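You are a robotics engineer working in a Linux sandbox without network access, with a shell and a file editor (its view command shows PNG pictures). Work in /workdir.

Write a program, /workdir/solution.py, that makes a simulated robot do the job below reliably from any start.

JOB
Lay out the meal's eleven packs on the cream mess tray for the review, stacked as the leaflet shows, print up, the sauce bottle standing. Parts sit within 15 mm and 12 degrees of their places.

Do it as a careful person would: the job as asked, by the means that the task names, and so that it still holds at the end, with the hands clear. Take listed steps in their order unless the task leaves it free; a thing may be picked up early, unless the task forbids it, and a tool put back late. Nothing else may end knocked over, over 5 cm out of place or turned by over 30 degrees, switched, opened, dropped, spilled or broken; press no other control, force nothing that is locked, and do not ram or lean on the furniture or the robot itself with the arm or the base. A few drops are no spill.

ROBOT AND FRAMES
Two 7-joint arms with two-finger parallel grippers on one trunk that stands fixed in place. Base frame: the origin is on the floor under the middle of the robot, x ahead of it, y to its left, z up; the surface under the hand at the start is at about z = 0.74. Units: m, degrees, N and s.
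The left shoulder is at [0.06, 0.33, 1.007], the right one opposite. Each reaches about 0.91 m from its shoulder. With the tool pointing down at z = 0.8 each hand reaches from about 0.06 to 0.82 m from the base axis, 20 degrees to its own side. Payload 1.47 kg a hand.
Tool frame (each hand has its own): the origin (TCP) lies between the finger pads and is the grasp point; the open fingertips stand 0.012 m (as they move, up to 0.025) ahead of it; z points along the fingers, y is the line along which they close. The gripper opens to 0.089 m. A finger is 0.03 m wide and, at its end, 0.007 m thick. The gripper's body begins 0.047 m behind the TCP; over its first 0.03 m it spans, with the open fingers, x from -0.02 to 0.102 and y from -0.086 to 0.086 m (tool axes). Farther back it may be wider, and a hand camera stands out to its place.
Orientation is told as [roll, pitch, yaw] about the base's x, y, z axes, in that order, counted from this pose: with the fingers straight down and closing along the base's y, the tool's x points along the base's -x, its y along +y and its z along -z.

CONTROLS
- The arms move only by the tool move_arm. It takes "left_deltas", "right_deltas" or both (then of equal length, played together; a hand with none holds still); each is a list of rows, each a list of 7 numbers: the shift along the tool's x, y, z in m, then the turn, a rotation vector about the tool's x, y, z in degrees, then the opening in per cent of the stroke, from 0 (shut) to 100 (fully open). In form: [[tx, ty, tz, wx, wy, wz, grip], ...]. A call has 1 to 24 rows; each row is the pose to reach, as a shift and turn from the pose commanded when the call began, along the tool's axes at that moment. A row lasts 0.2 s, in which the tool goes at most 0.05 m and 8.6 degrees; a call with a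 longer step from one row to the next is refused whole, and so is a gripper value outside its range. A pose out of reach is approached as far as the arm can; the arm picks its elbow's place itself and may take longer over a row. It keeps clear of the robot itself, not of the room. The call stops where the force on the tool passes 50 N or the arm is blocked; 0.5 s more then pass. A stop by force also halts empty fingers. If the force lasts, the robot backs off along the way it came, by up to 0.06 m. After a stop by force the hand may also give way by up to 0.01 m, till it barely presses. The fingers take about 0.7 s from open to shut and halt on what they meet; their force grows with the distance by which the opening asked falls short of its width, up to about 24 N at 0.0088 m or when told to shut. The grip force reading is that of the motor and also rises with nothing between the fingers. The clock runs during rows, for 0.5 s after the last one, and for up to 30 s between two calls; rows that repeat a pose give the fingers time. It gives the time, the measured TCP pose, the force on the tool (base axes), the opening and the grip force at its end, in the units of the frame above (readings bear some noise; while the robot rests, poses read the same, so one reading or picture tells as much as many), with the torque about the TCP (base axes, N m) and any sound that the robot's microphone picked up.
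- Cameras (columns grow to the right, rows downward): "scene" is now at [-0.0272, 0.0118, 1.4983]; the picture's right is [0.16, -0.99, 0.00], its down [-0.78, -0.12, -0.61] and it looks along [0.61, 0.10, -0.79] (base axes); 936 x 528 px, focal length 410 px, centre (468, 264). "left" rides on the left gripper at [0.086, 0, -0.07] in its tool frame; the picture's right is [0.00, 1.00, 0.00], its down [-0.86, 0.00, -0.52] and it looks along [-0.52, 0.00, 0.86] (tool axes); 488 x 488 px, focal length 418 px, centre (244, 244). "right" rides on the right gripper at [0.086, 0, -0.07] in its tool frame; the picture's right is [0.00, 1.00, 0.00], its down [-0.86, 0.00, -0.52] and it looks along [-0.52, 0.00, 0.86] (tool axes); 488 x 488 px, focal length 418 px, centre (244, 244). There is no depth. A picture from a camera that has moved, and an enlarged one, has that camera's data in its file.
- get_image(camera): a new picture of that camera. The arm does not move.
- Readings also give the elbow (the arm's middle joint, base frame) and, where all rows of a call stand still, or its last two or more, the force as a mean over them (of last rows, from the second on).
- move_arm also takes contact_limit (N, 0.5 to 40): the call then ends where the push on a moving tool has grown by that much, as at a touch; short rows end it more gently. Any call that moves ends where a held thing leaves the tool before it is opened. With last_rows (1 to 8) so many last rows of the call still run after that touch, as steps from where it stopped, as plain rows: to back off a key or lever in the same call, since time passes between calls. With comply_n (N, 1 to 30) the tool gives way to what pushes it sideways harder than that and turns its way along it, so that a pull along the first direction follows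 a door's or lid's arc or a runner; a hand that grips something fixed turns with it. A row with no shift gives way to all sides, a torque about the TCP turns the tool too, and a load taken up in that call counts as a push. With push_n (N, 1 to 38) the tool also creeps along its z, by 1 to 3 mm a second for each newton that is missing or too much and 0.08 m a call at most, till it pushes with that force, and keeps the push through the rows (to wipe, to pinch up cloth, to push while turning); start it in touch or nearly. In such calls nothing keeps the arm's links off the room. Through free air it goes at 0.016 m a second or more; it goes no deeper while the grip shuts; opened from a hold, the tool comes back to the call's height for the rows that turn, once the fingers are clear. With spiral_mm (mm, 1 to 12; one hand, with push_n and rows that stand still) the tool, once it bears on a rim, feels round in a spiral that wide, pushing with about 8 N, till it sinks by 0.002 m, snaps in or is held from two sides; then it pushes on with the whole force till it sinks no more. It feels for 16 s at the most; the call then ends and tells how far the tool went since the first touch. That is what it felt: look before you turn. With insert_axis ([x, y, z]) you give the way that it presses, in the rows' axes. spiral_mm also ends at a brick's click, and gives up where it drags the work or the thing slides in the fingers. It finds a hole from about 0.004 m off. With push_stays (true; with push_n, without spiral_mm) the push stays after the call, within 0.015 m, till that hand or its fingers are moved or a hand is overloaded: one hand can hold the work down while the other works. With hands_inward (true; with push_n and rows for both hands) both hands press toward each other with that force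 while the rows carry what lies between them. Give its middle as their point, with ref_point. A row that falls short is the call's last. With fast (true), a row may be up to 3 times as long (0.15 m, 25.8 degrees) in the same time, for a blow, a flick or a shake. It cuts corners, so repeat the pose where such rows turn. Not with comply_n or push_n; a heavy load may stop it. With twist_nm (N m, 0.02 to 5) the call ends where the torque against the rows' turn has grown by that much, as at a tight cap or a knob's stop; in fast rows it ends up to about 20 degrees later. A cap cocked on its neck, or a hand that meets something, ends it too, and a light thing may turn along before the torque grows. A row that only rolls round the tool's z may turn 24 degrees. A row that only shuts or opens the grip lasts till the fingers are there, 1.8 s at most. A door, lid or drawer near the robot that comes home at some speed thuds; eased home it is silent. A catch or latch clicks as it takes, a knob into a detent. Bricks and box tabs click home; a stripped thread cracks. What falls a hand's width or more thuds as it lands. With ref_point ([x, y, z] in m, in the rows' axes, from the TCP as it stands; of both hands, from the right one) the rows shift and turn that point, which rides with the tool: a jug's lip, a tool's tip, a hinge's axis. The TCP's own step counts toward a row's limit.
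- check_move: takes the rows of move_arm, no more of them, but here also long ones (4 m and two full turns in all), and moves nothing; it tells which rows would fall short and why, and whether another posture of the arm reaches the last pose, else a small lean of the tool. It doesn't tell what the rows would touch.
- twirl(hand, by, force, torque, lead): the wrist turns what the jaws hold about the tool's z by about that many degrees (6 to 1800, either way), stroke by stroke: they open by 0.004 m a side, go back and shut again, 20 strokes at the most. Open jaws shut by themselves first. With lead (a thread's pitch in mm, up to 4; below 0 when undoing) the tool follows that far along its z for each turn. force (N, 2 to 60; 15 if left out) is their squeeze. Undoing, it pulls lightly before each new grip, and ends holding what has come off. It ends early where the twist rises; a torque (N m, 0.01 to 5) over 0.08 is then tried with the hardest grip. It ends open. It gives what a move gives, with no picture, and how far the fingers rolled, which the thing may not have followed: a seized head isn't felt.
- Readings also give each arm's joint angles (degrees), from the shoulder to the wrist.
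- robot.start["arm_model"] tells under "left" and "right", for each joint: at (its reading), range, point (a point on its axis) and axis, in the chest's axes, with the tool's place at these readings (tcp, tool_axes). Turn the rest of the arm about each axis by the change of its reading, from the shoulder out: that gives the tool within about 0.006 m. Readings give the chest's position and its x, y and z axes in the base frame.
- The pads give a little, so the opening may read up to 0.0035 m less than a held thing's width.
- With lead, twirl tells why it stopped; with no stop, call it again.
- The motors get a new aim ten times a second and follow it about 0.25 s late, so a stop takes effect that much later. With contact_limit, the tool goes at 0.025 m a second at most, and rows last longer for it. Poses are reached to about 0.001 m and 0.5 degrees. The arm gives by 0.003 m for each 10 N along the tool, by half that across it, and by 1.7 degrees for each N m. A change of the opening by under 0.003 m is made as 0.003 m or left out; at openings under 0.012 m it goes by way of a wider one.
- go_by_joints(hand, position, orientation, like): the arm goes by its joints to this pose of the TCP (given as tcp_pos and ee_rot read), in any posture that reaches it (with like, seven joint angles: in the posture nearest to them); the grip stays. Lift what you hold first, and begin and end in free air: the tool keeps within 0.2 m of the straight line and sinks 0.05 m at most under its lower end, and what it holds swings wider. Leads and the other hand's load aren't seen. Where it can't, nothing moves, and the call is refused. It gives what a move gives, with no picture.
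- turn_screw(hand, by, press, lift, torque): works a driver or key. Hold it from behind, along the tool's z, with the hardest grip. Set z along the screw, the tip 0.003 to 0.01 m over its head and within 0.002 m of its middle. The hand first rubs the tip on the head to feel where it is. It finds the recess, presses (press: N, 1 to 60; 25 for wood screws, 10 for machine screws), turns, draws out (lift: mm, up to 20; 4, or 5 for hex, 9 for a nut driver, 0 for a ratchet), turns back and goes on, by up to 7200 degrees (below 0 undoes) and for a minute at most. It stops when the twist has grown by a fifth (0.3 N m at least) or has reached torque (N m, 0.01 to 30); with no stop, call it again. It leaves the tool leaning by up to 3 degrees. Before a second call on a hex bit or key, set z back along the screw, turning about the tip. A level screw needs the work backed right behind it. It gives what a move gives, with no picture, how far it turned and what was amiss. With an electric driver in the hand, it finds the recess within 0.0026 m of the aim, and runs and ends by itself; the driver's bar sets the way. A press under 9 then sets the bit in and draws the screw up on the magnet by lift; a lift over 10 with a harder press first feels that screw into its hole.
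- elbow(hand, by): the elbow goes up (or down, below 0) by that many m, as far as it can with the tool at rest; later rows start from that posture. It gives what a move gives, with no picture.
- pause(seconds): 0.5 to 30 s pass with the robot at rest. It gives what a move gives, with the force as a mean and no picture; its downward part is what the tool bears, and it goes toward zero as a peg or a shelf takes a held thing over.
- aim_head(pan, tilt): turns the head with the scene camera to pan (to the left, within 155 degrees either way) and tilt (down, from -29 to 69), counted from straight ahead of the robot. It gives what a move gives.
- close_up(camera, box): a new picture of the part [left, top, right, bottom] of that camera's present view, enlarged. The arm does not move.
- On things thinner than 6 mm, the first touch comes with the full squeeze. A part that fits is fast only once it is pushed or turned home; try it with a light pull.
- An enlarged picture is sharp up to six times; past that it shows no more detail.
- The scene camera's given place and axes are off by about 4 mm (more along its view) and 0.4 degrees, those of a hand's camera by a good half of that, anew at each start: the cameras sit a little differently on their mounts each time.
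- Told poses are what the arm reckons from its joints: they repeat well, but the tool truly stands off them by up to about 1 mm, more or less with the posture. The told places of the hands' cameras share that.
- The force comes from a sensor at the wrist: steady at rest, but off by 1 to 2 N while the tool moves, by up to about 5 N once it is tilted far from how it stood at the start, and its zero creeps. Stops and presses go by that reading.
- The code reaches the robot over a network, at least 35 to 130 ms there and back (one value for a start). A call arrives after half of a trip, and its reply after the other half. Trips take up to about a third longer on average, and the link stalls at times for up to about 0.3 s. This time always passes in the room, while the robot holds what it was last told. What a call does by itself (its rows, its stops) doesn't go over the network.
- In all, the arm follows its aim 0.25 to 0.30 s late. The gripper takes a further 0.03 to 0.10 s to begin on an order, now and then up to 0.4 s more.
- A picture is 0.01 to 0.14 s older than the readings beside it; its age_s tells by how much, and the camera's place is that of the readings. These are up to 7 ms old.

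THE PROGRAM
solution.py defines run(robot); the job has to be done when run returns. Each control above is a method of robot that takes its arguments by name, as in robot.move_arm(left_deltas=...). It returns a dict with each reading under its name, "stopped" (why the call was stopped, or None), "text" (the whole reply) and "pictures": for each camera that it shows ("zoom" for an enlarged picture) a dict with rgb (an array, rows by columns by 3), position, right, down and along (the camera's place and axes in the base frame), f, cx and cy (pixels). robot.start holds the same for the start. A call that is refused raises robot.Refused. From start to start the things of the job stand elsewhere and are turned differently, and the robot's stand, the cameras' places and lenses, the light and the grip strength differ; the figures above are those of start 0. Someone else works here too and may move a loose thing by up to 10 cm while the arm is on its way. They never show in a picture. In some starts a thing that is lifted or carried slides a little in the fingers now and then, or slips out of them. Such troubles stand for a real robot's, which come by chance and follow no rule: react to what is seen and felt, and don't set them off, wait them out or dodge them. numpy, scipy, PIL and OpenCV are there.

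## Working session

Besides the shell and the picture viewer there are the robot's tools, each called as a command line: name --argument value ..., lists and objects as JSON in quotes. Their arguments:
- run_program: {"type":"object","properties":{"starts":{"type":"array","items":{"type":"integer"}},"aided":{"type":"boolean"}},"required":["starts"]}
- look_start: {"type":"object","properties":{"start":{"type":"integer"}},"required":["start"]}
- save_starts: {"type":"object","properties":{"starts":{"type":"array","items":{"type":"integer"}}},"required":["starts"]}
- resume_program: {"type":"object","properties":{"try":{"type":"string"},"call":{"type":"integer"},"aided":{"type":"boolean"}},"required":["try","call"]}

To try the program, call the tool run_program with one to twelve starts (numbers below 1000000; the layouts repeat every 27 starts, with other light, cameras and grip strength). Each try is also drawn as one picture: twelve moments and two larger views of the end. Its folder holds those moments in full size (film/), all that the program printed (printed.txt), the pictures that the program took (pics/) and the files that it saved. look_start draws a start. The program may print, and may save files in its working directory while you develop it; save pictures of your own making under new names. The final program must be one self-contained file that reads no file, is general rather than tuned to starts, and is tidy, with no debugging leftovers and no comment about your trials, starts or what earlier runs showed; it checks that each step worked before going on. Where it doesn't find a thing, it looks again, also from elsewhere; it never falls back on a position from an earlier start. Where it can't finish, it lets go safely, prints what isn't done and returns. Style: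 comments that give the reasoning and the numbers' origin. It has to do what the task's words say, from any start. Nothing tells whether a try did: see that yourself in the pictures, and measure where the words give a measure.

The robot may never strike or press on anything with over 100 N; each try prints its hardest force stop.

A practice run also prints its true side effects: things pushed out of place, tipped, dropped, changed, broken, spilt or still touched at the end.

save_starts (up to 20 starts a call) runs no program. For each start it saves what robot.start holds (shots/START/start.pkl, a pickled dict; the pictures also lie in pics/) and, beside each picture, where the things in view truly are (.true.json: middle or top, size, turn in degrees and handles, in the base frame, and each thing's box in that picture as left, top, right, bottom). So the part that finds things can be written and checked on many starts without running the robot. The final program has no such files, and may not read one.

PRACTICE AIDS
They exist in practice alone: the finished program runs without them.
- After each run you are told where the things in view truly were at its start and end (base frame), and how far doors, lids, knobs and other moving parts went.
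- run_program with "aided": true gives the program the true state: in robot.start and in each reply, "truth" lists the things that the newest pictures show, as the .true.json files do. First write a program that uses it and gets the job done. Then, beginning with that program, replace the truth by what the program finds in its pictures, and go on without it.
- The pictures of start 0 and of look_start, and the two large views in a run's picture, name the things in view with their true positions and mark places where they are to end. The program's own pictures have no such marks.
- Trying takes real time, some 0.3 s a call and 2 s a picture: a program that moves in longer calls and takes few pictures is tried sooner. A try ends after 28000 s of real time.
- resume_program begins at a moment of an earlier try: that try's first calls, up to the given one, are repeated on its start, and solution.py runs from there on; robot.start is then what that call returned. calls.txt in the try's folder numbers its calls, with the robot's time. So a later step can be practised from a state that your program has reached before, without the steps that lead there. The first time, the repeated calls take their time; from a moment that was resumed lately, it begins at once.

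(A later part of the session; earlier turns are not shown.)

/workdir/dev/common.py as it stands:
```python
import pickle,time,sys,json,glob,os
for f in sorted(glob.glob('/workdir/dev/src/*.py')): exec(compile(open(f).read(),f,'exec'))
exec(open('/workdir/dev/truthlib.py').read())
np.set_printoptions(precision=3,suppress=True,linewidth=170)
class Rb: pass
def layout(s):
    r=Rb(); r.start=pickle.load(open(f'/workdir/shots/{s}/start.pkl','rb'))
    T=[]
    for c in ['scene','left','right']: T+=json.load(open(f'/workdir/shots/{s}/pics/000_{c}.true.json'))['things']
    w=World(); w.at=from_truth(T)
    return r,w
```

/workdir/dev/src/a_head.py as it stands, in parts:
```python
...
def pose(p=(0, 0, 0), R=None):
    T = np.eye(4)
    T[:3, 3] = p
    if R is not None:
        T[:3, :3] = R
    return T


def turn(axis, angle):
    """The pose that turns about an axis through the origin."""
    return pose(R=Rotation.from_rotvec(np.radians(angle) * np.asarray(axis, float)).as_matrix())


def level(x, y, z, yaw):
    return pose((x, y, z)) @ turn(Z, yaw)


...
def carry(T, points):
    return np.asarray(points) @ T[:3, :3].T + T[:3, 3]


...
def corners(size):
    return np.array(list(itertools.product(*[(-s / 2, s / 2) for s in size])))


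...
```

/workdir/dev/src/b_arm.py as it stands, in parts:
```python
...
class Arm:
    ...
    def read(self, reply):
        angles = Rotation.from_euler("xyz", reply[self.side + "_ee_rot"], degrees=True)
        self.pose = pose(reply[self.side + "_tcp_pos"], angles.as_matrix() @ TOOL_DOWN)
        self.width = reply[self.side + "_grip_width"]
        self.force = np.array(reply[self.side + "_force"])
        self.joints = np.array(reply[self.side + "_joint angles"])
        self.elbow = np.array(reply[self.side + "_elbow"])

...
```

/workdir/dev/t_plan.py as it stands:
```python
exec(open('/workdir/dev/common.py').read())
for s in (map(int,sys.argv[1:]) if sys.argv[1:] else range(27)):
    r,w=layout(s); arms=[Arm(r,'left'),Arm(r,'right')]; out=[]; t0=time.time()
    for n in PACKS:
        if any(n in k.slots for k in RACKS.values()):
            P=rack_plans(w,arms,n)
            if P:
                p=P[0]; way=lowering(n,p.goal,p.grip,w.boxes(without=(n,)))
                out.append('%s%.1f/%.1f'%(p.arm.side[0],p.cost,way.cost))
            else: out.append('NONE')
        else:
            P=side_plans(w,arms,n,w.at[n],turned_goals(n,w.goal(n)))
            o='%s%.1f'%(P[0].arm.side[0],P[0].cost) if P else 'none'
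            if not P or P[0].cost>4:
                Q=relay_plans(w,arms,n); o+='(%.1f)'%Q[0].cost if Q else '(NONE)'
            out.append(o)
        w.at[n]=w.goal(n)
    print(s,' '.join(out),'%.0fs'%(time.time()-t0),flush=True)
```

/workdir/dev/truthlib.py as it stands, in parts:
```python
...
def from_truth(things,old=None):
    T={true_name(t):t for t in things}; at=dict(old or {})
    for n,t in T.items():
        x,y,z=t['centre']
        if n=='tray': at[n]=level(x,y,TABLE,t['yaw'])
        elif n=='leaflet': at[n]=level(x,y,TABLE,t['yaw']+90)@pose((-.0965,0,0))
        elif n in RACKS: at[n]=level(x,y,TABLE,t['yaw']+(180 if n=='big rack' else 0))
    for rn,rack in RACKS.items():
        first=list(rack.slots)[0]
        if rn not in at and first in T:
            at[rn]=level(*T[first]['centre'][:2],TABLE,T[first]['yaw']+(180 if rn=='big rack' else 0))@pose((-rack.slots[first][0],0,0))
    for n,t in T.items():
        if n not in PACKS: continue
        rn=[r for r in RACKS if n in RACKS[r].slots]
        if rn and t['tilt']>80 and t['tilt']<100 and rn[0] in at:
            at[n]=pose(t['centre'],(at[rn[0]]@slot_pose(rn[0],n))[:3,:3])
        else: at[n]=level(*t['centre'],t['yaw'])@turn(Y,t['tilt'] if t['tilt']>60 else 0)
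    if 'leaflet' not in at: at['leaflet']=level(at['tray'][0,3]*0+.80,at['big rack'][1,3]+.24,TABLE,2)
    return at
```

View /workdir/runs/007_start46/pics/005_scene.png

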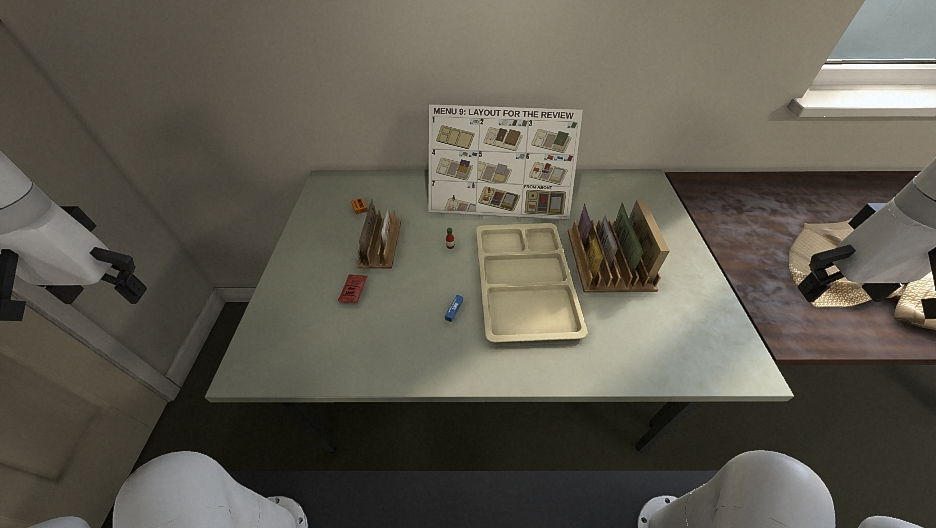

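```bash
cd /workdir; python3 - <<'E'
import json,pickle,glob
for s in range(27):
    T={}
    for c in ['scene','left','right']:
        for t in json.load(open(f'/workdir/shots/{s}/pics/000_{c}.true.json'))['things']: T[t['name']+('' if t['name']!='pouch rack' else str(t['size'][0]))]=t
    f=lambda n:'(%.2f %.2f %4.0f)'%(*T[n]['centre'][:2],T[n]['yaw']) if n in T else '      --        '
    print(s,'leaf',f('layout leaflet'),'tray',f('mess tray'),'big',f('pouch rack0.185'),'small',f('pouch rack0.091'),'match',f('match box'),'bottle',f('mini sauce bottle'))
for d in sorted(glob.glob('runs/007*')):
    T=pickle.load(open(d+'/truth.pkl','rb'))
    if isinstance(T,dict): T=sum([v for v in T.values()],[])
    try: print(d,[(t['centre'],t['yaw']) for t in T if 'leaf' in t['name']])
    except Exception as e: print(d,type(T),len(T),type(T[0]))
E
```

```text
0 leaf (0.86 0.03  -88) tray (0.59 0.08  -82) big (0.52 -0.24  -93) small (0.69 0.39  -99) match (0.85 0.44  -52) bottle (0.65 0.57  -84)
1 leaf       --         tray (0.49 -0.04  162) big (0.64 -0.34  -83) small (0.63 0.26 -109) match (0.78 0.47   52) bottle (0.79 0.25  106)
2 leaf (0.88 -0.10  -88) tray (0.47 -0.01 -167) big (0.60 -0.38 -123) small (0.62 0.21  -90) match (0.39 0.20  162) bottle (0.91 0.35  101)
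3 leaf       --         tray (0.46 -0.03  167) big       --         small (0.64 0.21  -98) match (0.67 0.36  -43) bottle (0.87 0.23 -126)
4 leaf       --         tray (0.58 -0.02  -27) big (0.59 -0.34  -98) small (0.70 0.26  -88) match (0.80 0.35 -170) bottle (0.65 0.34   23)
5 leaf       --         tray (0.62 0.01 -176) big       --         small       --         match (0.89 0.38  -13) bottle (0.86 0.44  -25)
6 leaf       --         tray (0.67 0.04  -84) big (0.59 -0.29  -82) small (0.71 0.36 -107) match (0.85 0.47   32) bottle (0.67 0.52   68)
7 leaf       --         tray (0.46 0.07 -166) big (0.50 -0.26 -118) small (0.64 0.32 -104) match (0.79 0.50  -74) bottle (0.72 0.22 -103)
8 leaf       --         tray (0.61 -0.05   -1) big (0.59 -0.32  -76) small (0.71 0.21  -62) match (0.66 0.35  144) bottle (0.78 0.39 -147)
9 leaf       --         tray (0.62 0.04  -90) big (0.60 -0.31  -63) small (0.50 0.32  -85) match (0.72 0.43  -40) bottle (0.67 0.32   94)
10 leaf       --         tray (0.53 0.04  140) big       --         small (0.67 0.35  -81) match (0.49 0.35 -126) bottle (0.93 0.33  -29)
11 leaf       --         tray (0.52 -0.03  -13) big (0.50 -0.38 -112) small (0.62 0.19  -88) match (0.74 0.36  129) bottle (0.86 0.29  -78)
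12 leaf       --         tray (0.60 0.04    4) big       --         small (0.66 0.32  -85) match (0.55 0.22   31) bottle (0.43 0.30  138)
13 leaf       --         tray (0.63 -0.06  -84) big       --         small (0.68 0.23  -98) match (0.62 0.44   28) bottle (0.85 0.25  127)
14 leaf       --         tray (0.61 -0.05 -175) big       --         small       --         match (0.71 0.30   55) bottle (0.81 0.26  109)
15 leaf       --         tray (0.53 -0.03 -166) big (0.61 -0.35 -124) small       --         match (0.87 0.30   16) bottle (0.52 0.31   20)
16 leaf       --         tray (0.60 -0.06   -5) big (0.59 -0.34  -61) small (0.69 0.25  -95) match (0.55 0.14   26) bottle (0.69 0.12   -6)
17 leaf       --         tray (0.66 -0.03  -76) big       --         small (0.66 0.26  -86) match (0.64 0.43  -59) bottle (0.91 0.30  -73)
18 leaf       --         tray (0.61 -0.06   22) big       --         small       --         match (0.84 0.34  -58) bottle (0.53 0.41  149)
19 leaf       --         tray (0.61 -0.14 -177) big (0.68 -0.37  -90) small (0.74 0.25  -91) match (0.90 0.34 -156) bottle (0.73 0.06  146)
20 leaf       --         tray (0.51 -0.06  -12) big       --         small (0.49 0.24 -127) match (0.72 0.47   96) bottle (0.87 0.25 -112)
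21 leaf       --         tray (0.62 -0.05  -86) big (0.56 -0.40 -104) small (0.63 0.23  -97) match (0.81 0.31  162) bottle (0.79 0.25  -71)
22 leaf       --         tray (0.55 0.12   -6) big (0.55 -0.18 -107) small (0.59 0.33  -89) match (0.66 0.46 -151) bottle (0.73 0.30  173)
23 leaf       --         tray (0.62 0.10   95) big       --         small (0.63 0.41 -107) match (0.51 0.60   90) bottle (0.78 0.38  -84)
24 leaf       --         tray (0.63 0.04   -1) big       --         small (0.73 0.31  -91) match (0.61 0.42  162) bottle (0.83 0.20  136)
25 leaf       --         tray (0.67 -0.01  -90) big (0.55 -0.34 -105) small (0.68 0.29  -75) match (0.51 0.19  155) bottle (0.77 0.44  -40)
26 leaf       --         tray (0.57 0.04  -89) big (0.69 -0.32 -117) small       --         match (0.72 0.52   93) bottle (0.71 0.44   85)
runs/007_start28 []
runs/007_start29 []
runs/007_start31 []
runs/007_start35 []
runs/007_start39 []
runs/007_start46 []
runs/007_start47 []
runs/007_start50 []
```

```bash
cd /workdir; ls runs/008_start0/pics | grep png | tr '\n' ' '; cat runs/007_start46/pics/006_zoom.json; python3 - <<'E'
import cv2,numpy as np,glob
ims=[]
for s in (28,31,35,47):
    row=[cv2.resize(cv2.imread(f'runs/007_start{s}/pics/00{k}_zoom.png'),(624,352),interpolation=cv2.INTER_AREA) for k in (6,7,8)]
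    ims.append(np.hstack(row))
cv2.imwrite('dev/v/m.png',np.vstack(ims))
E
```

```text
000_left.png 000_right.png 000_scene.png 010_zoom.png 012_zoom.png 015_zoom.png 017_zoom.png 020_zoom.png 029_zoom.png 031_zoom.png 034_zoom.png 036_zoom.png 040_zoom.png 050_zoom.png 052_zoom.png 054_zoom.png 057_zoom.png 060_zoom.png 069_zoom.png 071_zoom.png 074_zoom.png 076_zoom.png 079_zoom.png 088_zoom.png 090_zoom.png 092_zoom.png 095_zoom.png 098_zoom.png 107_zoom.png 109_zoom.png 111_zoom.png 113_zoom.png 117_zoom.png 125_zoom.png 127_zoom.png 129_zoom.png 132_zoom.png 135_zoom.png {"position": [-0.0224, -0.0001, 1.5038], "right": [-0.0002, -1.0, 0.0], "down": [-0.7441, 0.0002, -0.6681], "along": [0.6681, -0.0002, -0.7441], "f": 1334.0, "cx": 943.9, "cy": 309.2, "age_s": 0.073}
```

View /workdir/dev/v/m.png

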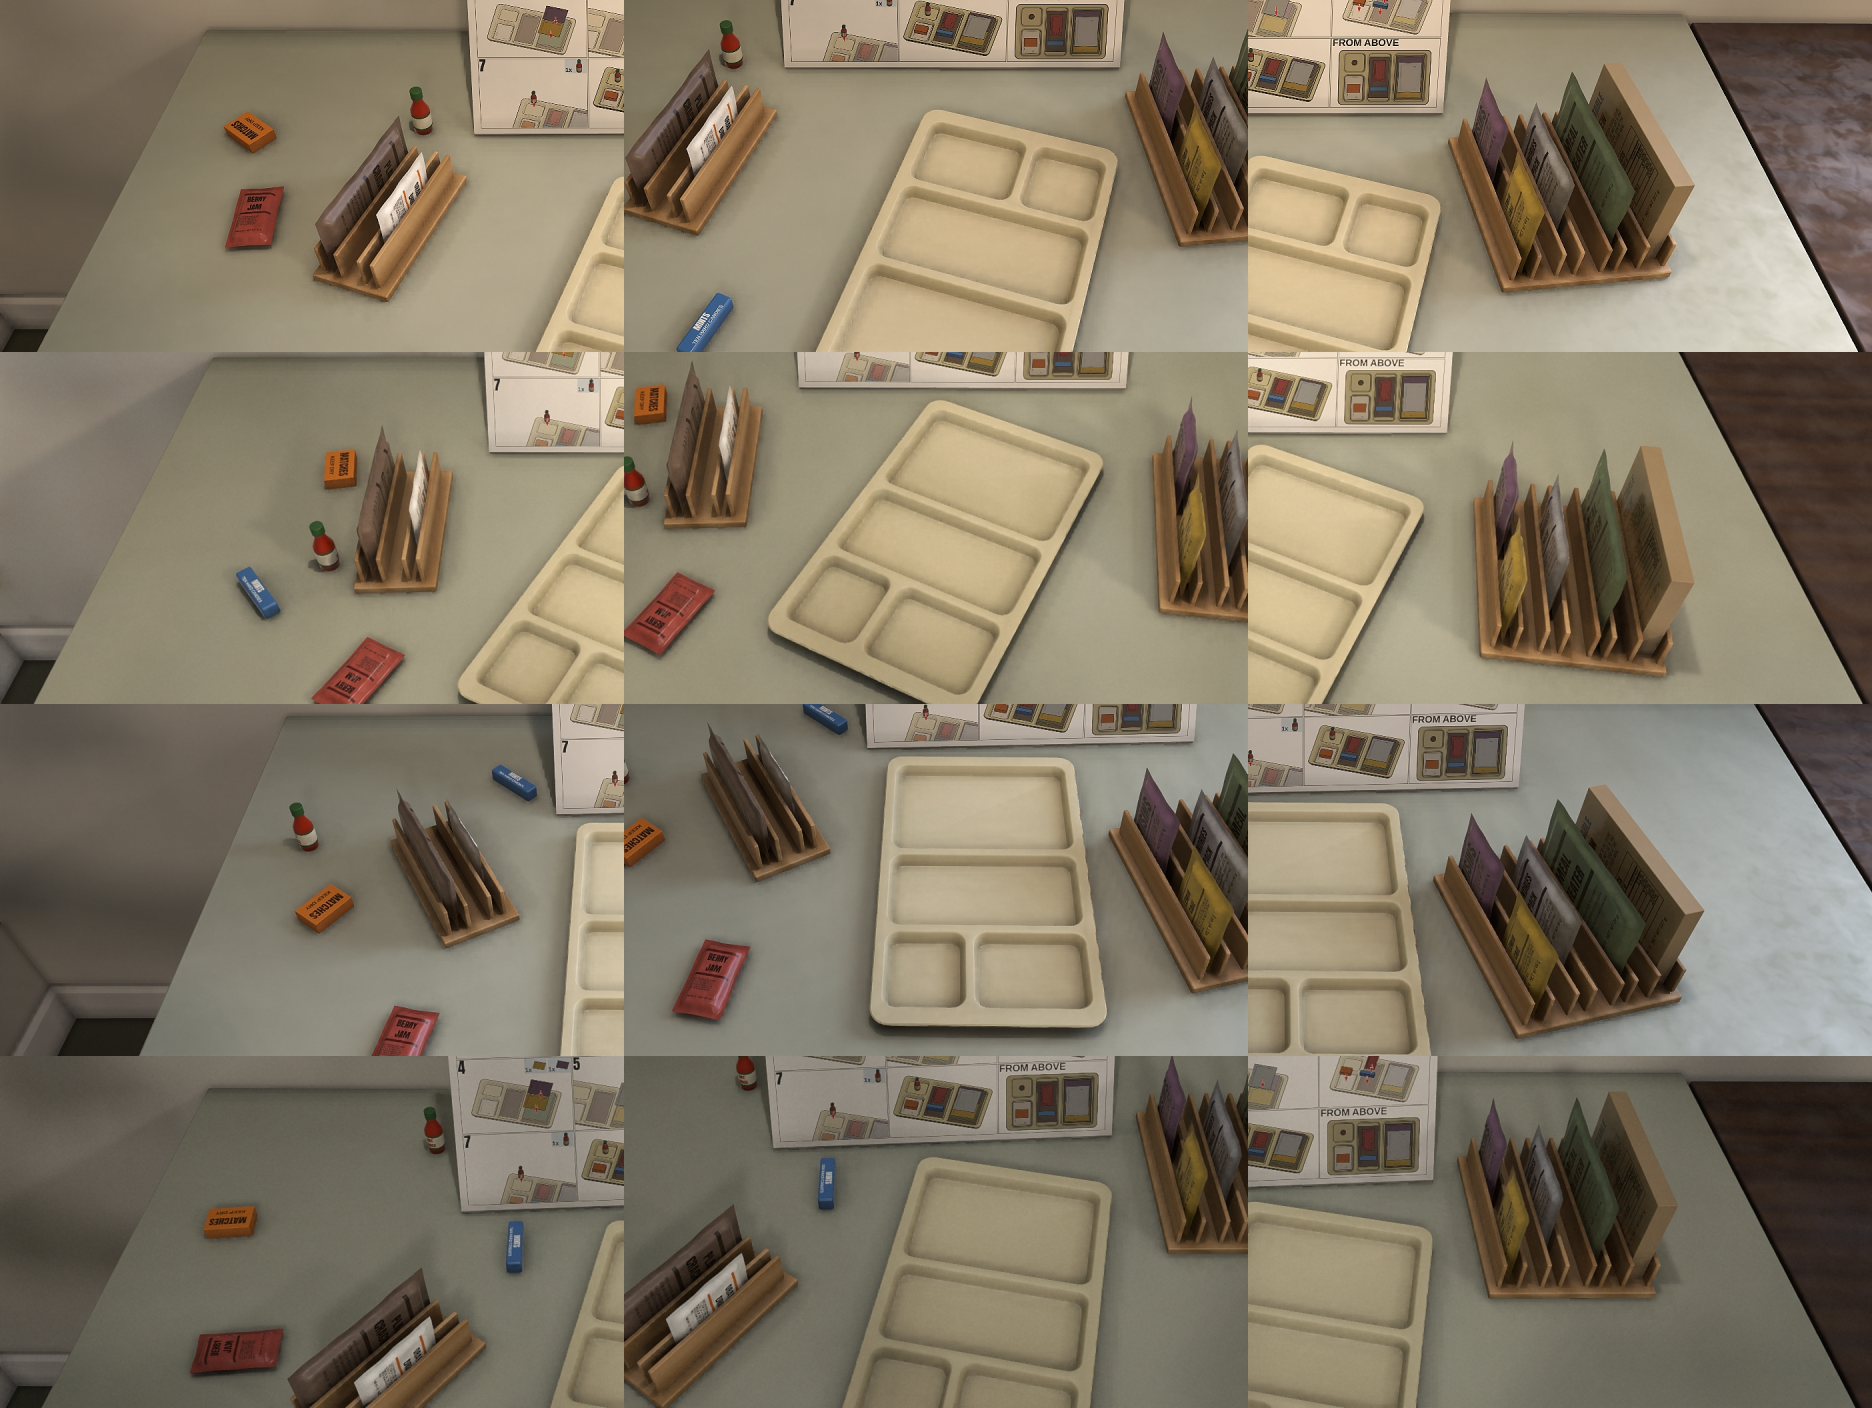

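```bash
cd /workdir; cat dev/exp4.py | head -50; cut -c1-170 runs/011_start0/printed.txt | head -30; cat dev/exp1.py | sed -n 1,70p
```

```text
def run(robot):
    b=B(robot); h='right'
    b.go('left',[.33,.55,1.05])
    robot.aim_head(pan=-15,tilt=45)
    pic=robot.get_image(camera='scene')['pictures']['scene']
    L=[]
    for g,Rr in ((0,R0),(45,R0),(100,R0),(45,Rz(-90)@R0)):
        o=b.go(h,[.33,-.09,1.0],Rz(-15)@Ry(45)@Rr,g=g,hold=3)
        z=b.zoom('scene',pic,b.P[h]-b.R[h][:,2]*.11,130)
        L.append((z['pictures']['zoom'],b.P[h],b.R[h],o['right_joint angles']))
    pickle.dump(L,open('grip.pkl','wb'))
    print(robot.check_move(right_deltas=[[0,0,-.3,0,0,0,50],[0,0,-.6,0,0,0,50]]))
    print(robot.check_move(right_deltas=[[0,0,.03,0,0,0,50]]))
left 2.8 [0.33, 0.5495, 1.0504] [0.0, 0.0, 0.0] err 0.0006 [-0.2, -0.2, 0.0] 0.0887 0.1 
right 6.7 [0.3305, -0.0898, 1.0] [0.2, 44.9, -14.8] err 0.0005 [0.8, -0.4, 0.4] 0.0 15.1 
right 8.2 [0.3297, -0.0896, 1.0001] [0.2, 44.9, -14.8] err 0.0005 [0.7, -0.3, 0.6] 0.0401 0.0 
right 9.8 [0.3302, -0.0911, 0.9999] [-0.3, 45.4, -15.1] err 0.0011 [0.7, -0.3, 0.2] 0.0887 0.0 
right 13.5 [0.3295, -0.0896, 0.9998] [-44.9, -0.1, -105.1] err 0.0007 [0.7, -0.4, 0.2] 0.0401 0.0 
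{'stopped': None, 'text': 'right hand would fall short: row 1, 2 (row 1: the arm is stretched; short by 0.086 m and 0.0 degrees; no clear posture reaches the last pose fr
{'stopped': None, 'text': 'every row is in reach', 'every row is in reach': '', 'truth': [{'name': 'mess tray', 'centre': [0.588, 0.082, 0.749], 'size': [0.38, 0.23, 0.01
UP=np.array([0,0,1.])
def dirv(a): return np.array([np.cos(np.radians(a)),np.sin(np.radians(a)),0])
def tip(w): return .012+.055*np.sqrt(1-((w/2-.0089)/.055)**2)-.042
PK={'cracker pouch':(-.0224,0,.082,.172,.016,'left'),'orange drink sachet':(-.1263,-.046,.074,.098,.008,'left'),
 'stew carton':(.1057,0,.118,.186,.021,'right'),'heater sleeve':(.1057,0,.112,.18,.008,'right'),'cake pouch':(.1057,-.046,.104,.084,.014,'right'),
 'raisin pouch':(.1057,.046,.104,.084,.014,'right'),'sundries pack':(.1057,0,.096,.124,.012,'right')}
def rows_go(b,h,poses,**kw):
    rows=[]
    for p,R,g in poses:
        rows.append([float(v) for v in list(b.R[h].T@(p-b.P[h]))+list(Rot.from_matrix(b.R[h].T@R).as_rotvec(degrees=True))+[g]])
    o=b.r.move_arm(**{h+'_deltas':rows},**kw)
    b.P[h]=np.array(o[h+'_tcp_pos']); b.R[h]=rot_of(o[h+'_ee_rot']); b.g[h]=g
    print('rows',o['time'],o[h+'_tcp_pos'],o[h+'_force'],o[h+'_grip_width'],o['stopped'])
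    return o
def run(robot):
    b=B(robot)
    T={t['name']:t for t in robot.start['truth']}
    tray=T['mess tray']; tc=np.array(tray['centre']); X=dirv(tray['yaw']); Y=dirv(tray['yaw']+90)
    def see(n,tag,pt):
        p=robot.start['pictures']['scene']
        o=b.zoom('scene',p,pt,60)
        t={t['name']:t for t in o['truth']}.get(n)
        if t:
            d=np.array(t['centre'])-tc
            print('  ##',tag,n,'err %.1f %.1f'%((d@X-PK[n][0])*1e3,(d@Y-PK[n][1])*1e3),'z',t['centre'][2],t['foot_top_z'],'yaw',(t['yaw']-tray['yaw']+90)%180-90,'tilt',t['tilt'])
    sup={'cracker pouch':.743,'orange drink sachet':.743,'stew carton':.743,'heater sleeve':.764,'cake pouch':.772,'raisin pouch':.772,'sundries pack':.786}
    b.go('right',[.40,-.35,1.05])
    for name,(px,py,L,W,t,h) in PK.items():
        print('=====',name)
        if name=='stew carton': b.go('left',[.35,.5,1.05],R0)
        c=np.array(T[name]['centre']); n=dirv(T[name]['yaw'])*(1 if h=='left' else -1)
        sg=-1 if h=='left' else 1
        y=sg*n; z=-UP; R=np.array([np.cross(y,z),y,z]).T
        dl=.003
        top=c+UP*L/2
        b.go(h,top+UP*.09,R,g=(t+.022)/.089*100)
        b.go(h,top-UP*dl,R,step=.03)
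        b.go(h,b.P[h],R,g=0,hold=1)
        b.go(h,top+UP*.13,R,step=.03)
        hd=X*sg*-1
        goal=tc+X*px+Y*py; goal[2]=sup[name]
        phi=np.radians(45)
        e1=lambda a: hd*np.cos(a)-UP*np.sin(a)
        nn=lambda a: hd*np.sin(a)+UP*np.cos(a)
        y=sg*nn(phi); z=e1(phi); R=np.array([np.cross(y,z),y,z]).T
        piv=goal+hd*L/2
        P=piv-(L-dl)*e1(phi)+t/2*nn(phi)
        b.go(h,P+UP*.13,R)
        b.go(h,P+UP*.012,R,step=.03)
        see(name,'held',goal)
        b.go(h,P-UP*.006,R,step=.004,contact_limit=2)
        print('   touch at %.1f mm'%((b.P[h]-P)[2]*1e3))
        see(name,'touch',goal)
        w=t+.03; g=w/.089*100
        m0=dl+tip(t)
        b.go(h,b.P[h]+nn(phi)*.005,R,g=g,hold=1)
        see(name,'open',goal)
        floor=max(sup[name],.758)+.003+.007*np.cos(phi)
        m1=.012
        a1=np.arcsin((floor+m1*np.sin(phi)-sup[name])/L); a0=phi-.01/L
        poses=[]
        for k in np.linspace(0,1,7)[1:]:
            a=a0+(a1-a0)*k; m=m0+(m1-m0)*k
            poses.append((piv-L*e1(a)+(m-tip(w))*e1(phi)+w/2*nn(phi),R,g))
        rows_go(b,h,poses)
        see(name,'low',goal)
        b.go(h,b.P[h]-hd*.02+UP*.006,R,step=.005)
        b.go(h,b.P[h]-e1(phi)*.05+UP*.08,R)
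        see(name,'end',goal)
```

```bash
cd /workdir; cat > dev/t_leaf.py <<'E'
exec(open('/workdir/dev/common.py').read())
def loadpic(p):
    d=json.load(open(p[:-4]+'.json')); d['rgb']=cv2.imread(p)[...,::-1].copy(); return d
def find_leaflet(pic):
    cam=pose(pic['position'],np.array([pic['right'],pic['down'],pic['along']]).T)
    L=np.log(pic['rgb'].astype(np.float32).mean(2)+8)
    def px(P):
        l=(P-cam[:3,3])@cam[:3,:3]; return np.array([pic['cx'],pic['cy']])+pic['f']*l[...,:2]/l[...,2:]
    def samp(I,P):
        u=px(P).astype(int); return I[np.clip(u[...,1],0,I.shape[0]-1),np.clip(u[...,0],0,I.shape[1]-1)]
    w,h=LEAFLET_WIDTH/2,LEAFLET_LENGTH
    s=np.linspace(.05,.95,14)
    def ring(d): return carry(turn(Y,30),[(0,y,z) for y,z in [(-w+2*w*k,-d) for k in s]+[(-w+2*w*k,h+d) for k in s]+[(-w-d,h*k) for k in s]+[(w+d,h*k) for k in s]])
    ink=cv2.GaussianBlur(np.minimum(np.abs(L-cv2.GaussianBlur(L,(0,0),2)),.15),(0,0),3)
    Lb=cv2.GaussianBlur(L,(0,0),.8)
    inside=carry(turn(Y,30),[(0,-w+2*w*a,h*b) for a in s[1::2] for b in s[1::2]])
    def score(G):
        c,sn=np.cos(np.radians(G[:,2]))[:,None],np.sin(np.radians(G[:,2]))[:,None]
        def put(P): return np.stack([G[:,:1]+c*P[:,0]-sn*P[:,1],G[:,1:2]+sn*P[:,0]+c*P[:,1],np.broadcast_to(TABLE+P[:,2],(len(G),len(P)))],-1)
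        return np.clip(samp(Lb,put(ring(-.005)))-samp(Lb,put(ring(.006))),-.1,.3).mean(1)+3*samp(ink,put(inside)).mean(1)
    G=np.array(list(itertools.product(np.arange(.65,1.0,.006),np.arange(-.3,.3,.006),(-6,-3,0,3,6))))
    S=score(G); g=G[S.argmax()]
    return g,S.max(),px(carry(level(g[0],g[1],TABLE,g[2]),ring(0)))
if __name__=='__main__':
    out={}; ims=[]
    for s in range(27):
        pic=loadpic(f'/workdir/shots/{s}/pics/000_scene.png'); g,sc,uv=find_leaflet(pic); out[s]=g.tolist(); print(s,g,'%.2f'%sc,end='; ')
        im=pic['rgb'][...,::-1].copy()
        for p in uv: cv2.circle(im,tuple(int(v) for v in p),2,(0,0,255),-1)
        ims.append(im[40:260,340:700])
    json.dump(out,open('/workdir/dev/leaflets.json','w'))
    ims+= [ims[0]*0]*3
    cv2.imwrite('/workdir/dev/v/m.png',cv2.resize(np.vstack([np.hstack(ims[i:i+6]) for i in range(0,30,6)]),None,fx=.7,fy=.7,interpolation=cv2.INTER_AREA))
E
python3 dev/t_leaf.py
```

```text
0 [0.758 0.03  0.   ] 0.34; 1 [ 0.782 -0.03   0.   ] 0.52; 2 [ 0.788 -0.114  3.   ] 0.48; 3 [ 0.782 -0.06   3.   ] 0.48; 4 [ 0.836 -0.036  0.   ] 0.56; 5 [ 0.848  0.042 -3.   ] 0.41; 6 [0.836 0.06  3.   ] 0.38; 7 [ 0.734 -0.024  3.   ] 0.39; 8 [ 0.848 -0.108  0.   ] 0.49; 9 [0.776 0.114 3.   ] 0.54; 10 [0.782 0.066 0.   ] 0.44; 11 [0.776 0.012 0.   ] 0.53; 12 [0.842 0.048 0.   ] 0.57; 13 [ 0.788 -0.048 -3.   ] 0.38; 14 [ 0.86  -0.114 -3.   ] 0.48; 15 [ 0.782 -0.018 -3.   ] 0.49; 16 [0.836 0.03  0.   ] 0.52; 17 [ 0.854 -0.012  0.   ] 0.43; 18 [ 0.854  0.054 -3.   ] 0.50; 19 [ 0.86  -0.084 -6.   ] 0.50; 20 [ 0.764 -0.012  3.   ] 0.53; 21 [ 0.782 -0.042  0.   ] 0.49; 22 [ 0.782  0.114 -3.   ] 0.38; 23 [0.788 0.09  0.   ] 0.37; 24 [0.902 0.048 0.   ] 0.52; 25 [ 0.83  -0.006  3.   ] 0.52; 26 [ 0.812  0.06  -3.   ] 0.42; 
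```

View /workdir/dev/v/m.png

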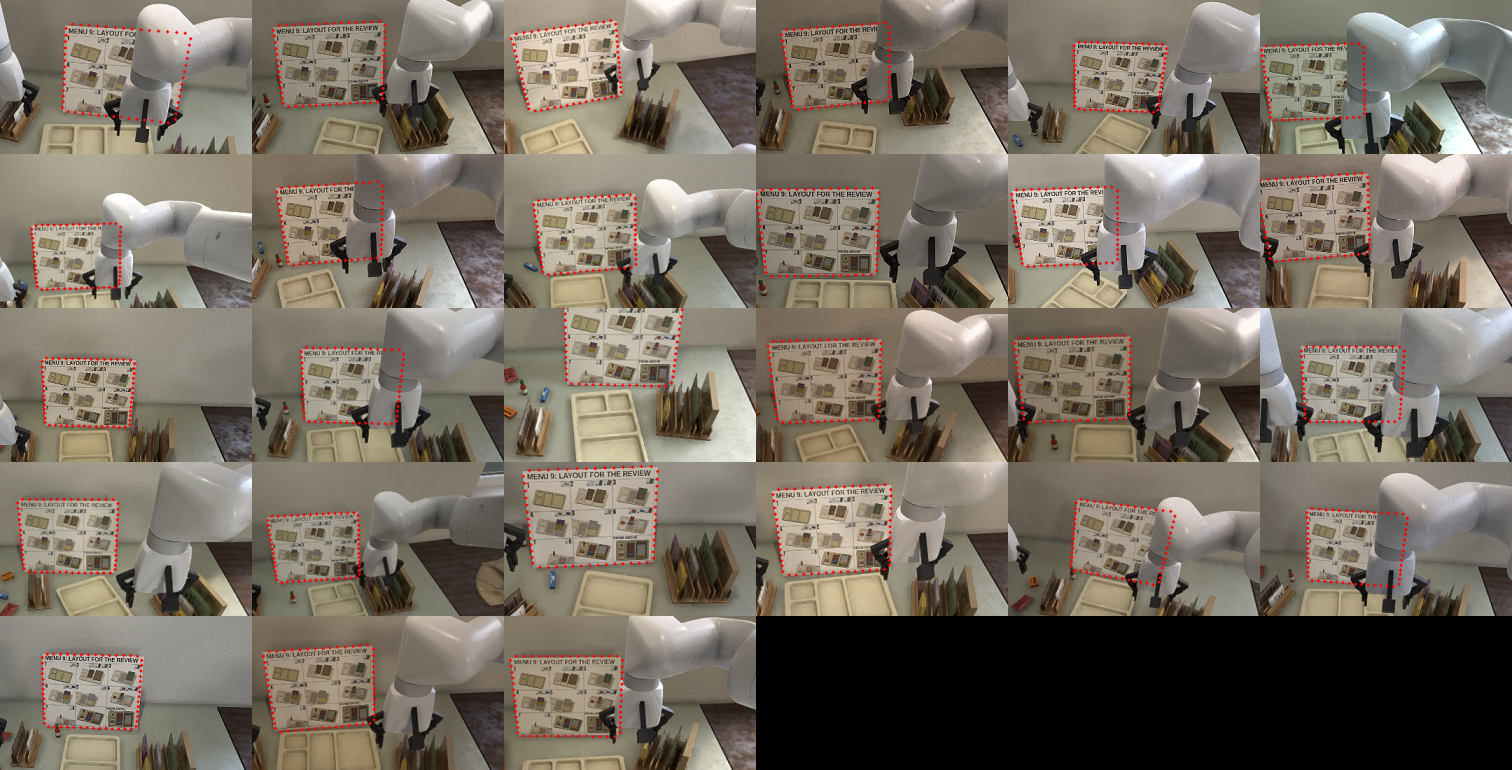

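```bash
cd /workdir; python3 - <<'E'
s=open('dev/common.py').read()
s=s.replace("w.at=from_truth(T)\n","w.at=from_truth(T); g=json.load(open('/workdir/dev/leaflets.json'))[str(s%27)]; w.at['leaflet']=level(g[0],g[1],TABLE,g[2])\n")
open('dev/common.py','w').write(s)
s=open('dev/truthlib.py').read()
s=s.replace("    if 'leaflet' not in at: at['leaflet']=level(at['tray'][0,3]*0+.80,at['big rack'][1,3]+.24,TABLE,2)\n","")
s=s.replace("        elif n=='leaflet': at[n]=level(x,y,TABLE,t['yaw']+90)@pose((-.0965,0,0))\n","")
open('dev/truthlib.py','w').write(s)
E
export OMP_NUM_THREADS=1 OPENBLAS_NUM_THREADS=1; (python3 dev/t_plan.py $(seq 0 2 26) > dev/v/p0.txt &  python3 dev/t_plan.py $(seq 1 2 26) > dev/v/p1.txt; wait); sort -n dev/v/p0.txt dev/v/p1.txt
```

```text
0 l0.0/0.0 l0.0/0.0 r1.7/0.0 r1.7/0.0 l0.0/0.0 r0.0/0.0 r0.0/0.0 l4.1(5.7) l0.5 l0.8 l0.4 16s
1 l0.9/0.0 l0.0/0.0 r0.0/0.0 r0.0/0.0 r0.0/0.0 r0.0/0.0 r0.0/0.0 l1.0 r0.3 l0.8 l0.7 12s
2 l0.6/0.0 l0.9/0.0 r0.1/0.0 r0.2/0.0 r0.6/0.0 r0.0/0.0 r0.1/0.0 r0.6 l0.3 l2.1 l3.9 14s
3 l0.8/0.0 l0.9/0.0 r0.8/0.0 r0.8/0.0 r0.0/0.0 r1.5/0.0 r0.8/0.0 l0.6 l0.6 l0.8 l2.8 12s
4 l0.1/0.0 l1.0/0.0 r1.9/0.0 r2.1/0.0 r1.7/0.0 r2.7/0.0 r2.4/0.0 none(NONE) l0.3 l0.8 l0.4 15s
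5 l1.9/0.0 l3.2/0.0 r0.9/0.0 r1.1/0.0 r1.1/0.0 r1.1/0.0 r1.4/0.0 none(NONE) l0.3 l1.2 l2.0 14s
6 l0.0/0.0 l0.0/0.0 r4.5/2.5 r3.0/3.0 r1.7/0.0 r0.4/0.0 r0.0/0.0 l2.2 none(NONE) l1.2 l0.4 19s
7 l0.5/0.0 l0.7/0.0 r0.5/0.0 r0.4/0.0 l0.0/0.0 r0.7/0.0 r0.3/0.0 l2.3 l1.8 l0.8 l0.4 14s
8 l0.3/0.0 l0.6/0.0 r0.8/0.0 r0.8/0.0 r1.8/1.0 r0.8/0.0 r0.8/0.0 l0.6 none(NONE) l0.8 l0.7 14s
9 l0.0/0.0 l0.1/0.0 r3.5/1.0 r3.0/3.0 r1.0/1.0 r0.0/0.0 r0.0/0.0 l0.6 r0.3 l0.8 l0.4 17s
10 l0.3/0.0 l0.0/0.0 r0.0/0.0 r0.0/0.0 r0.5/0.0 r0.0/0.0 r0.0/0.0 l0.9 l0.3 l0.8 none(NONE) 15s
11 l0.8/0.0 l0.5/0.0 r1.2/0.0 r1.3/0.0 r0.8/0.0 r1.3/0.0 r1.6/0.0 l0.8 l0.3 l0.9 l1.9 12s
12 l1.0/0.0 l0.6/0.0 r2.7/0.0 r1.8/0.0 r0.9/0.0 r1.7/0.0 r1.4/0.0 l0.6 l5.0(6.5) l0.8 l0.6 15s
13 l0.0/0.0 l0.0/0.0 r0.9/0.0 r1.0/0.0 r0.2/0.0 r0.0/0.0 r0.0/0.0 l0.6 r0.3 l1.2 l1.8 15s
14 l2.0/0.0 l0.9/0.0 r0.6/0.0 r0.9/0.0 r0.9/0.0 r2.5/0.0 r1.3/0.0 l1.3 l0.7 none(NONE) l2.2 14s
15 l1.0/0.0 l1.5/0.0 r1.0/0.0 r1.0/0.0 r0.6/0.0 r1.2/0.0 r1.5/0.0 l2.4 l0.3 l0.8 l0.7 14s
16 l1.6/0.0 l0.9/0.0 r0.3/0.0 r0.5/0.0 r0.8/0.0 r1.0/0.0 r0.8/0.0 l0.6 l3.7 l0.8 l0.4 15s
17 l0.0/0.0 l0.0/0.0 r2.5/2.5 r2.0/2.0 r0.6/0.0 r0.9/0.0 r0.3/0.0 l0.6 l3.6 l1.2 l4.0(5.8) 19s
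18 l1.6/0.0 l1.7/0.0 r0.0/0.0 r0.0/0.0 r0.0/0.0 r0.0/0.0 r0.0/0.0 l3.4 l0.7 l0.8 l0.4 14s
19 NONE NONE r1.6/0.0 r1.7/0.0 r0.9/0.0 r2.6/0.0 r1.5/0.0 l3.9 r0.3 l2.7 r1.8 15s
20 l0.8/0.0 l0.6/0.0 r1.4/0.0 r1.6/0.0 r1.1/0.0 NONE r1.9/0.0 l0.7 l0.3 l0.8 l3.3 12s
21 l0.0/0.0 l1.0/0.0 r0.9/0.0 r0.9/0.0 r0.2/0.0 r0.0/0.0 r0.0/0.0 l2.0 l0.3 r1.2 l0.7 14s
22 l0.3/0.0 l0.0/0.0 r0.9/0.0 r0.6/0.0 l0.0/0.0 r0.3/0.0 r0.3/0.0 l0.6 l0.3 l0.8 l0.5 15s
23 l0.0/0.0 l0.0/0.0 r0.0/0.0 r0.0/0.0 r0.8/0.0 r0.2/0.0 r0.0/0.0 l1.0 l1.0 l2.3 l0.7 13s
24 l1.2/0.0 l0.7/0.0 r1.0/0.0 r1.1/0.0 r0.8/0.0 r1.8/0.0 r1.2/0.0 l0.6 l0.3 l4.6(6.8) l1.8 14s
25 l0.0/0.0 l1.5/1.5 r1.0/1.0 r1.0/1.0 r1.0/1.0 r0.0/0.0 r0.0/0.0 l0.6 l3.3 l1.2 l0.7 16s
26 l0.0/0.0 l0.0/0.0 r1.0/1.0 r0.5/0.5 r0.0/0.0 r0.9/0.0 r0.0/0.0 l1.0 l0.5 l0.8 l0.4 14s
```

```bash
cd /workdir; cat > dev/plot.py <<'E'
def top(w,title='',extra=()):
    k=500; im=np.full((400,620,3),235,np.uint8)
    P=lambda p:(int(330-p[1]*k),int(400-(p[0]-.25)*k))
    col={'matches':(0,120,255),'mints':(255,80,0),'jam':(0,0,180),'bottle':(0,160,0)}
    for n,T in w.at.items():
        if n=='leaflet': pts=carry(T,[(0,-.21,0),(0,.21,0),(.19,.21,0),(.19,-.21,0)])
        else:
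            size=PACKS[n].size if n in PACKS else (*TRAY_SIZE,0) if n=='tray' else (*RACKS[n].size,0)
            pts=carry(T,corners(size))
        h=cv2.convexHull(np.array([P(p) for p in pts])); cv2.polylines(im,[h],True,col.get(n,(60,60,60)),2 if n in col else 1,cv2.LINE_AA)
        if n=='tray':
            for a,b,c,d in WELLS: cv2.polylines(im,[np.array([P(p) for p in carry(T,[(a,c,0),(a,d,0),(b,d,0),(b,c,0)])])],True,(150,150,150),1,cv2.LINE_AA)
    for y in (.33,-.33):
        for r in (.65,.85): cv2.circle(im,P((.06,y)),int(r*k),(200,170,170),1,cv2.LINE_AA)
    cv2.putText(im,title,(5,20),0,.6,(0,0,0),1,cv2.LINE_AA)
    return im
E
python3 - <<'E'
exec(open('/workdir/dev/common.py').read()); exec(open('/workdir/dev/plot.py').read())
I=[top(layout(s)[1],str(s)) for s in (4,5,6,8,10,14,19,20,12)]
cv2.imwrite('/workdir/dev/v/m.png',np.vstack([np.hstack(I[i:i+3]) for i in (0,3,6)]))
E
```

```text
(no output)
```

View /workdir/dev/v/m.png

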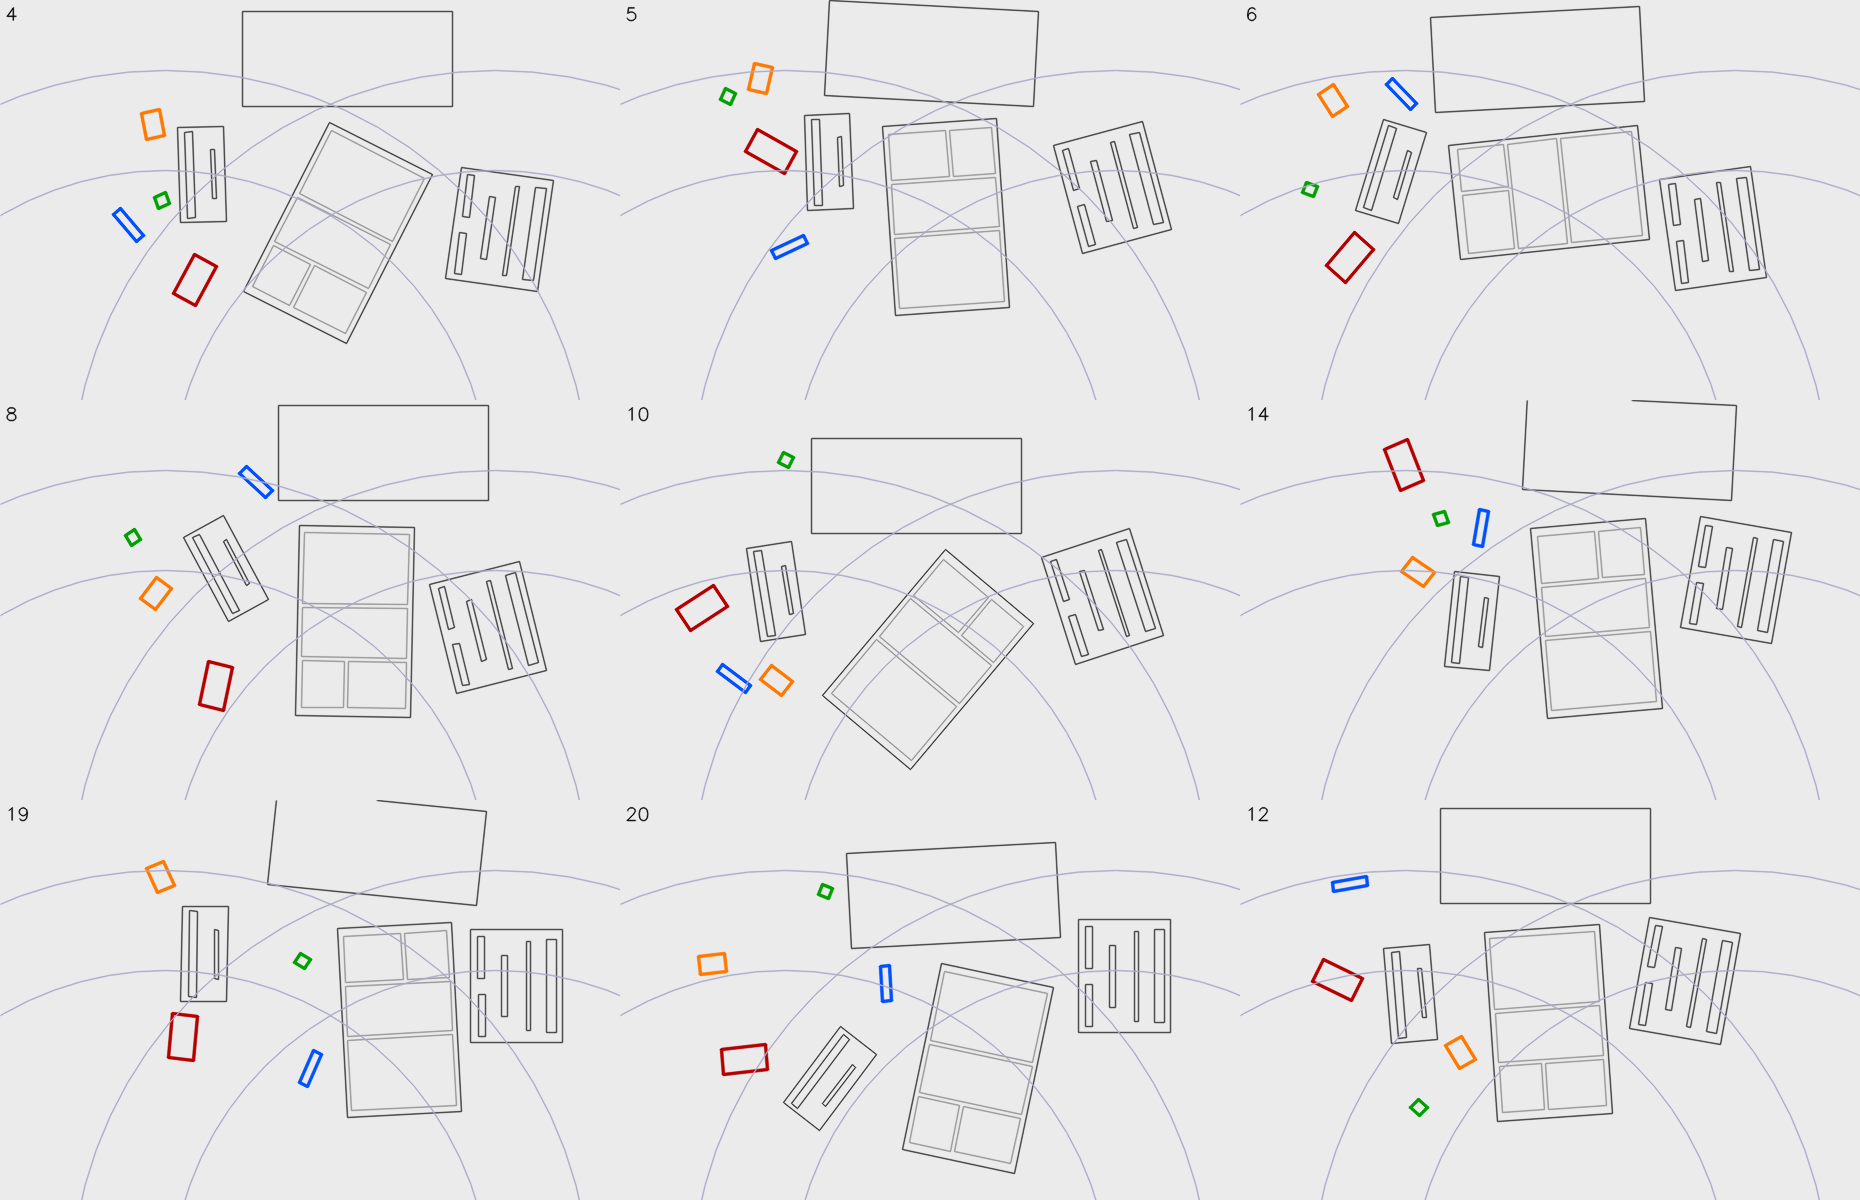

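```bash
cd /workdir; python3 - <<'E'
import cv2,numpy as np,json
# find start hand pictures that show a rack
for s in range(27):
    for c in ('left','right'):
        T=json.load(open(f'shots/{s}/pics/000_{c}.true.json'))['things']
        r=[(t['size'][0],t.get('box')) for t in T if t['name']=='pouch rack' and t.get('box')]
        if r: print(s,c,r,end='; ')
E
```

```text
0 left [(0.091, [275, 231, 416, 409])]; 0 right [(0.185, [0, 42, 124, 323])]; 1 left [(0.091, [203, 227, 332, 385])]; 1 right [(0.185, [0, 169, 213, 401])]; 2 left [(0.091, [192, 217, 278, 369])]; 2 right [(0.185, [0, 0, 268, 330])]; 3 left [(0.091, [202, 218, 297, 367])]; 4 left [(0.091, [187, 286, 274, 434])]; 4 right [(0.185, [0, 148, 189, 359])]; 6 left [(0.091, [268, 273, 411, 432])]; 6 right [(0.185, [0, 89, 140, 337])]; 7 left [(0.091, [241, 246, 359, 394])]; 7 right [(0.185, [0, 76, 204, 341])]; 8 left [(0.091, [143, 262, 315, 446])]; 8 right [(0.185, [0, 66, 284, 366])]; 9 left [(0.091, [249, 116, 346, 301])]; 9 right [(0.185, [0, 120, 215, 351])]; 10 left [(0.091, [273, 261, 356, 403])]; 11 left [(0.091, [194, 188, 293, 367])]; 11 right [(0.185, [0, 68, 131, 330])]; 12 left [(0.091, [246, 265, 337, 424])]; 13 left [(0.091, [169, 219, 274, 393])]; 13 right [(0.091, [469, 311, 488, 372])]; 15 right [(0.185, [0, 119, 233, 384])]; 16 left [(0.091, [258, 254, 356, 397])]; 16 right [(0.185, [0, 122, 220, 362])]; 17 left [(0.091, [280, 232, 367, 386])]; 17 right [(0.091, [484, 352, 488, 367])]; 19 left [(0.091, [246, 289, 348, 454])]; 19 right [(0.185, [0, 170, 216, 403])]; 20 left [(0.091, [195, 68, 381, 261])]; 21 left [(0.091, [211, 176, 342, 382])]; 21 right [(0.185, [0, 122, 154, 348])]; 22 left [(0.091, [50, 127, 195, 348])]; 22 right [(0.185, [0, 77, 226, 381])]; 23 left [(0.091, [173, 158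, 315, 352])]; 24 left [(0.091, [177, 265, 271, 424])]; 25 left [(0.091, [239, 269, 344, 420])]; 25 right [(0.185, [0, 103, 206, 352])]; 26 right [(0.185, [0, 176, 192, 395])]; 
```

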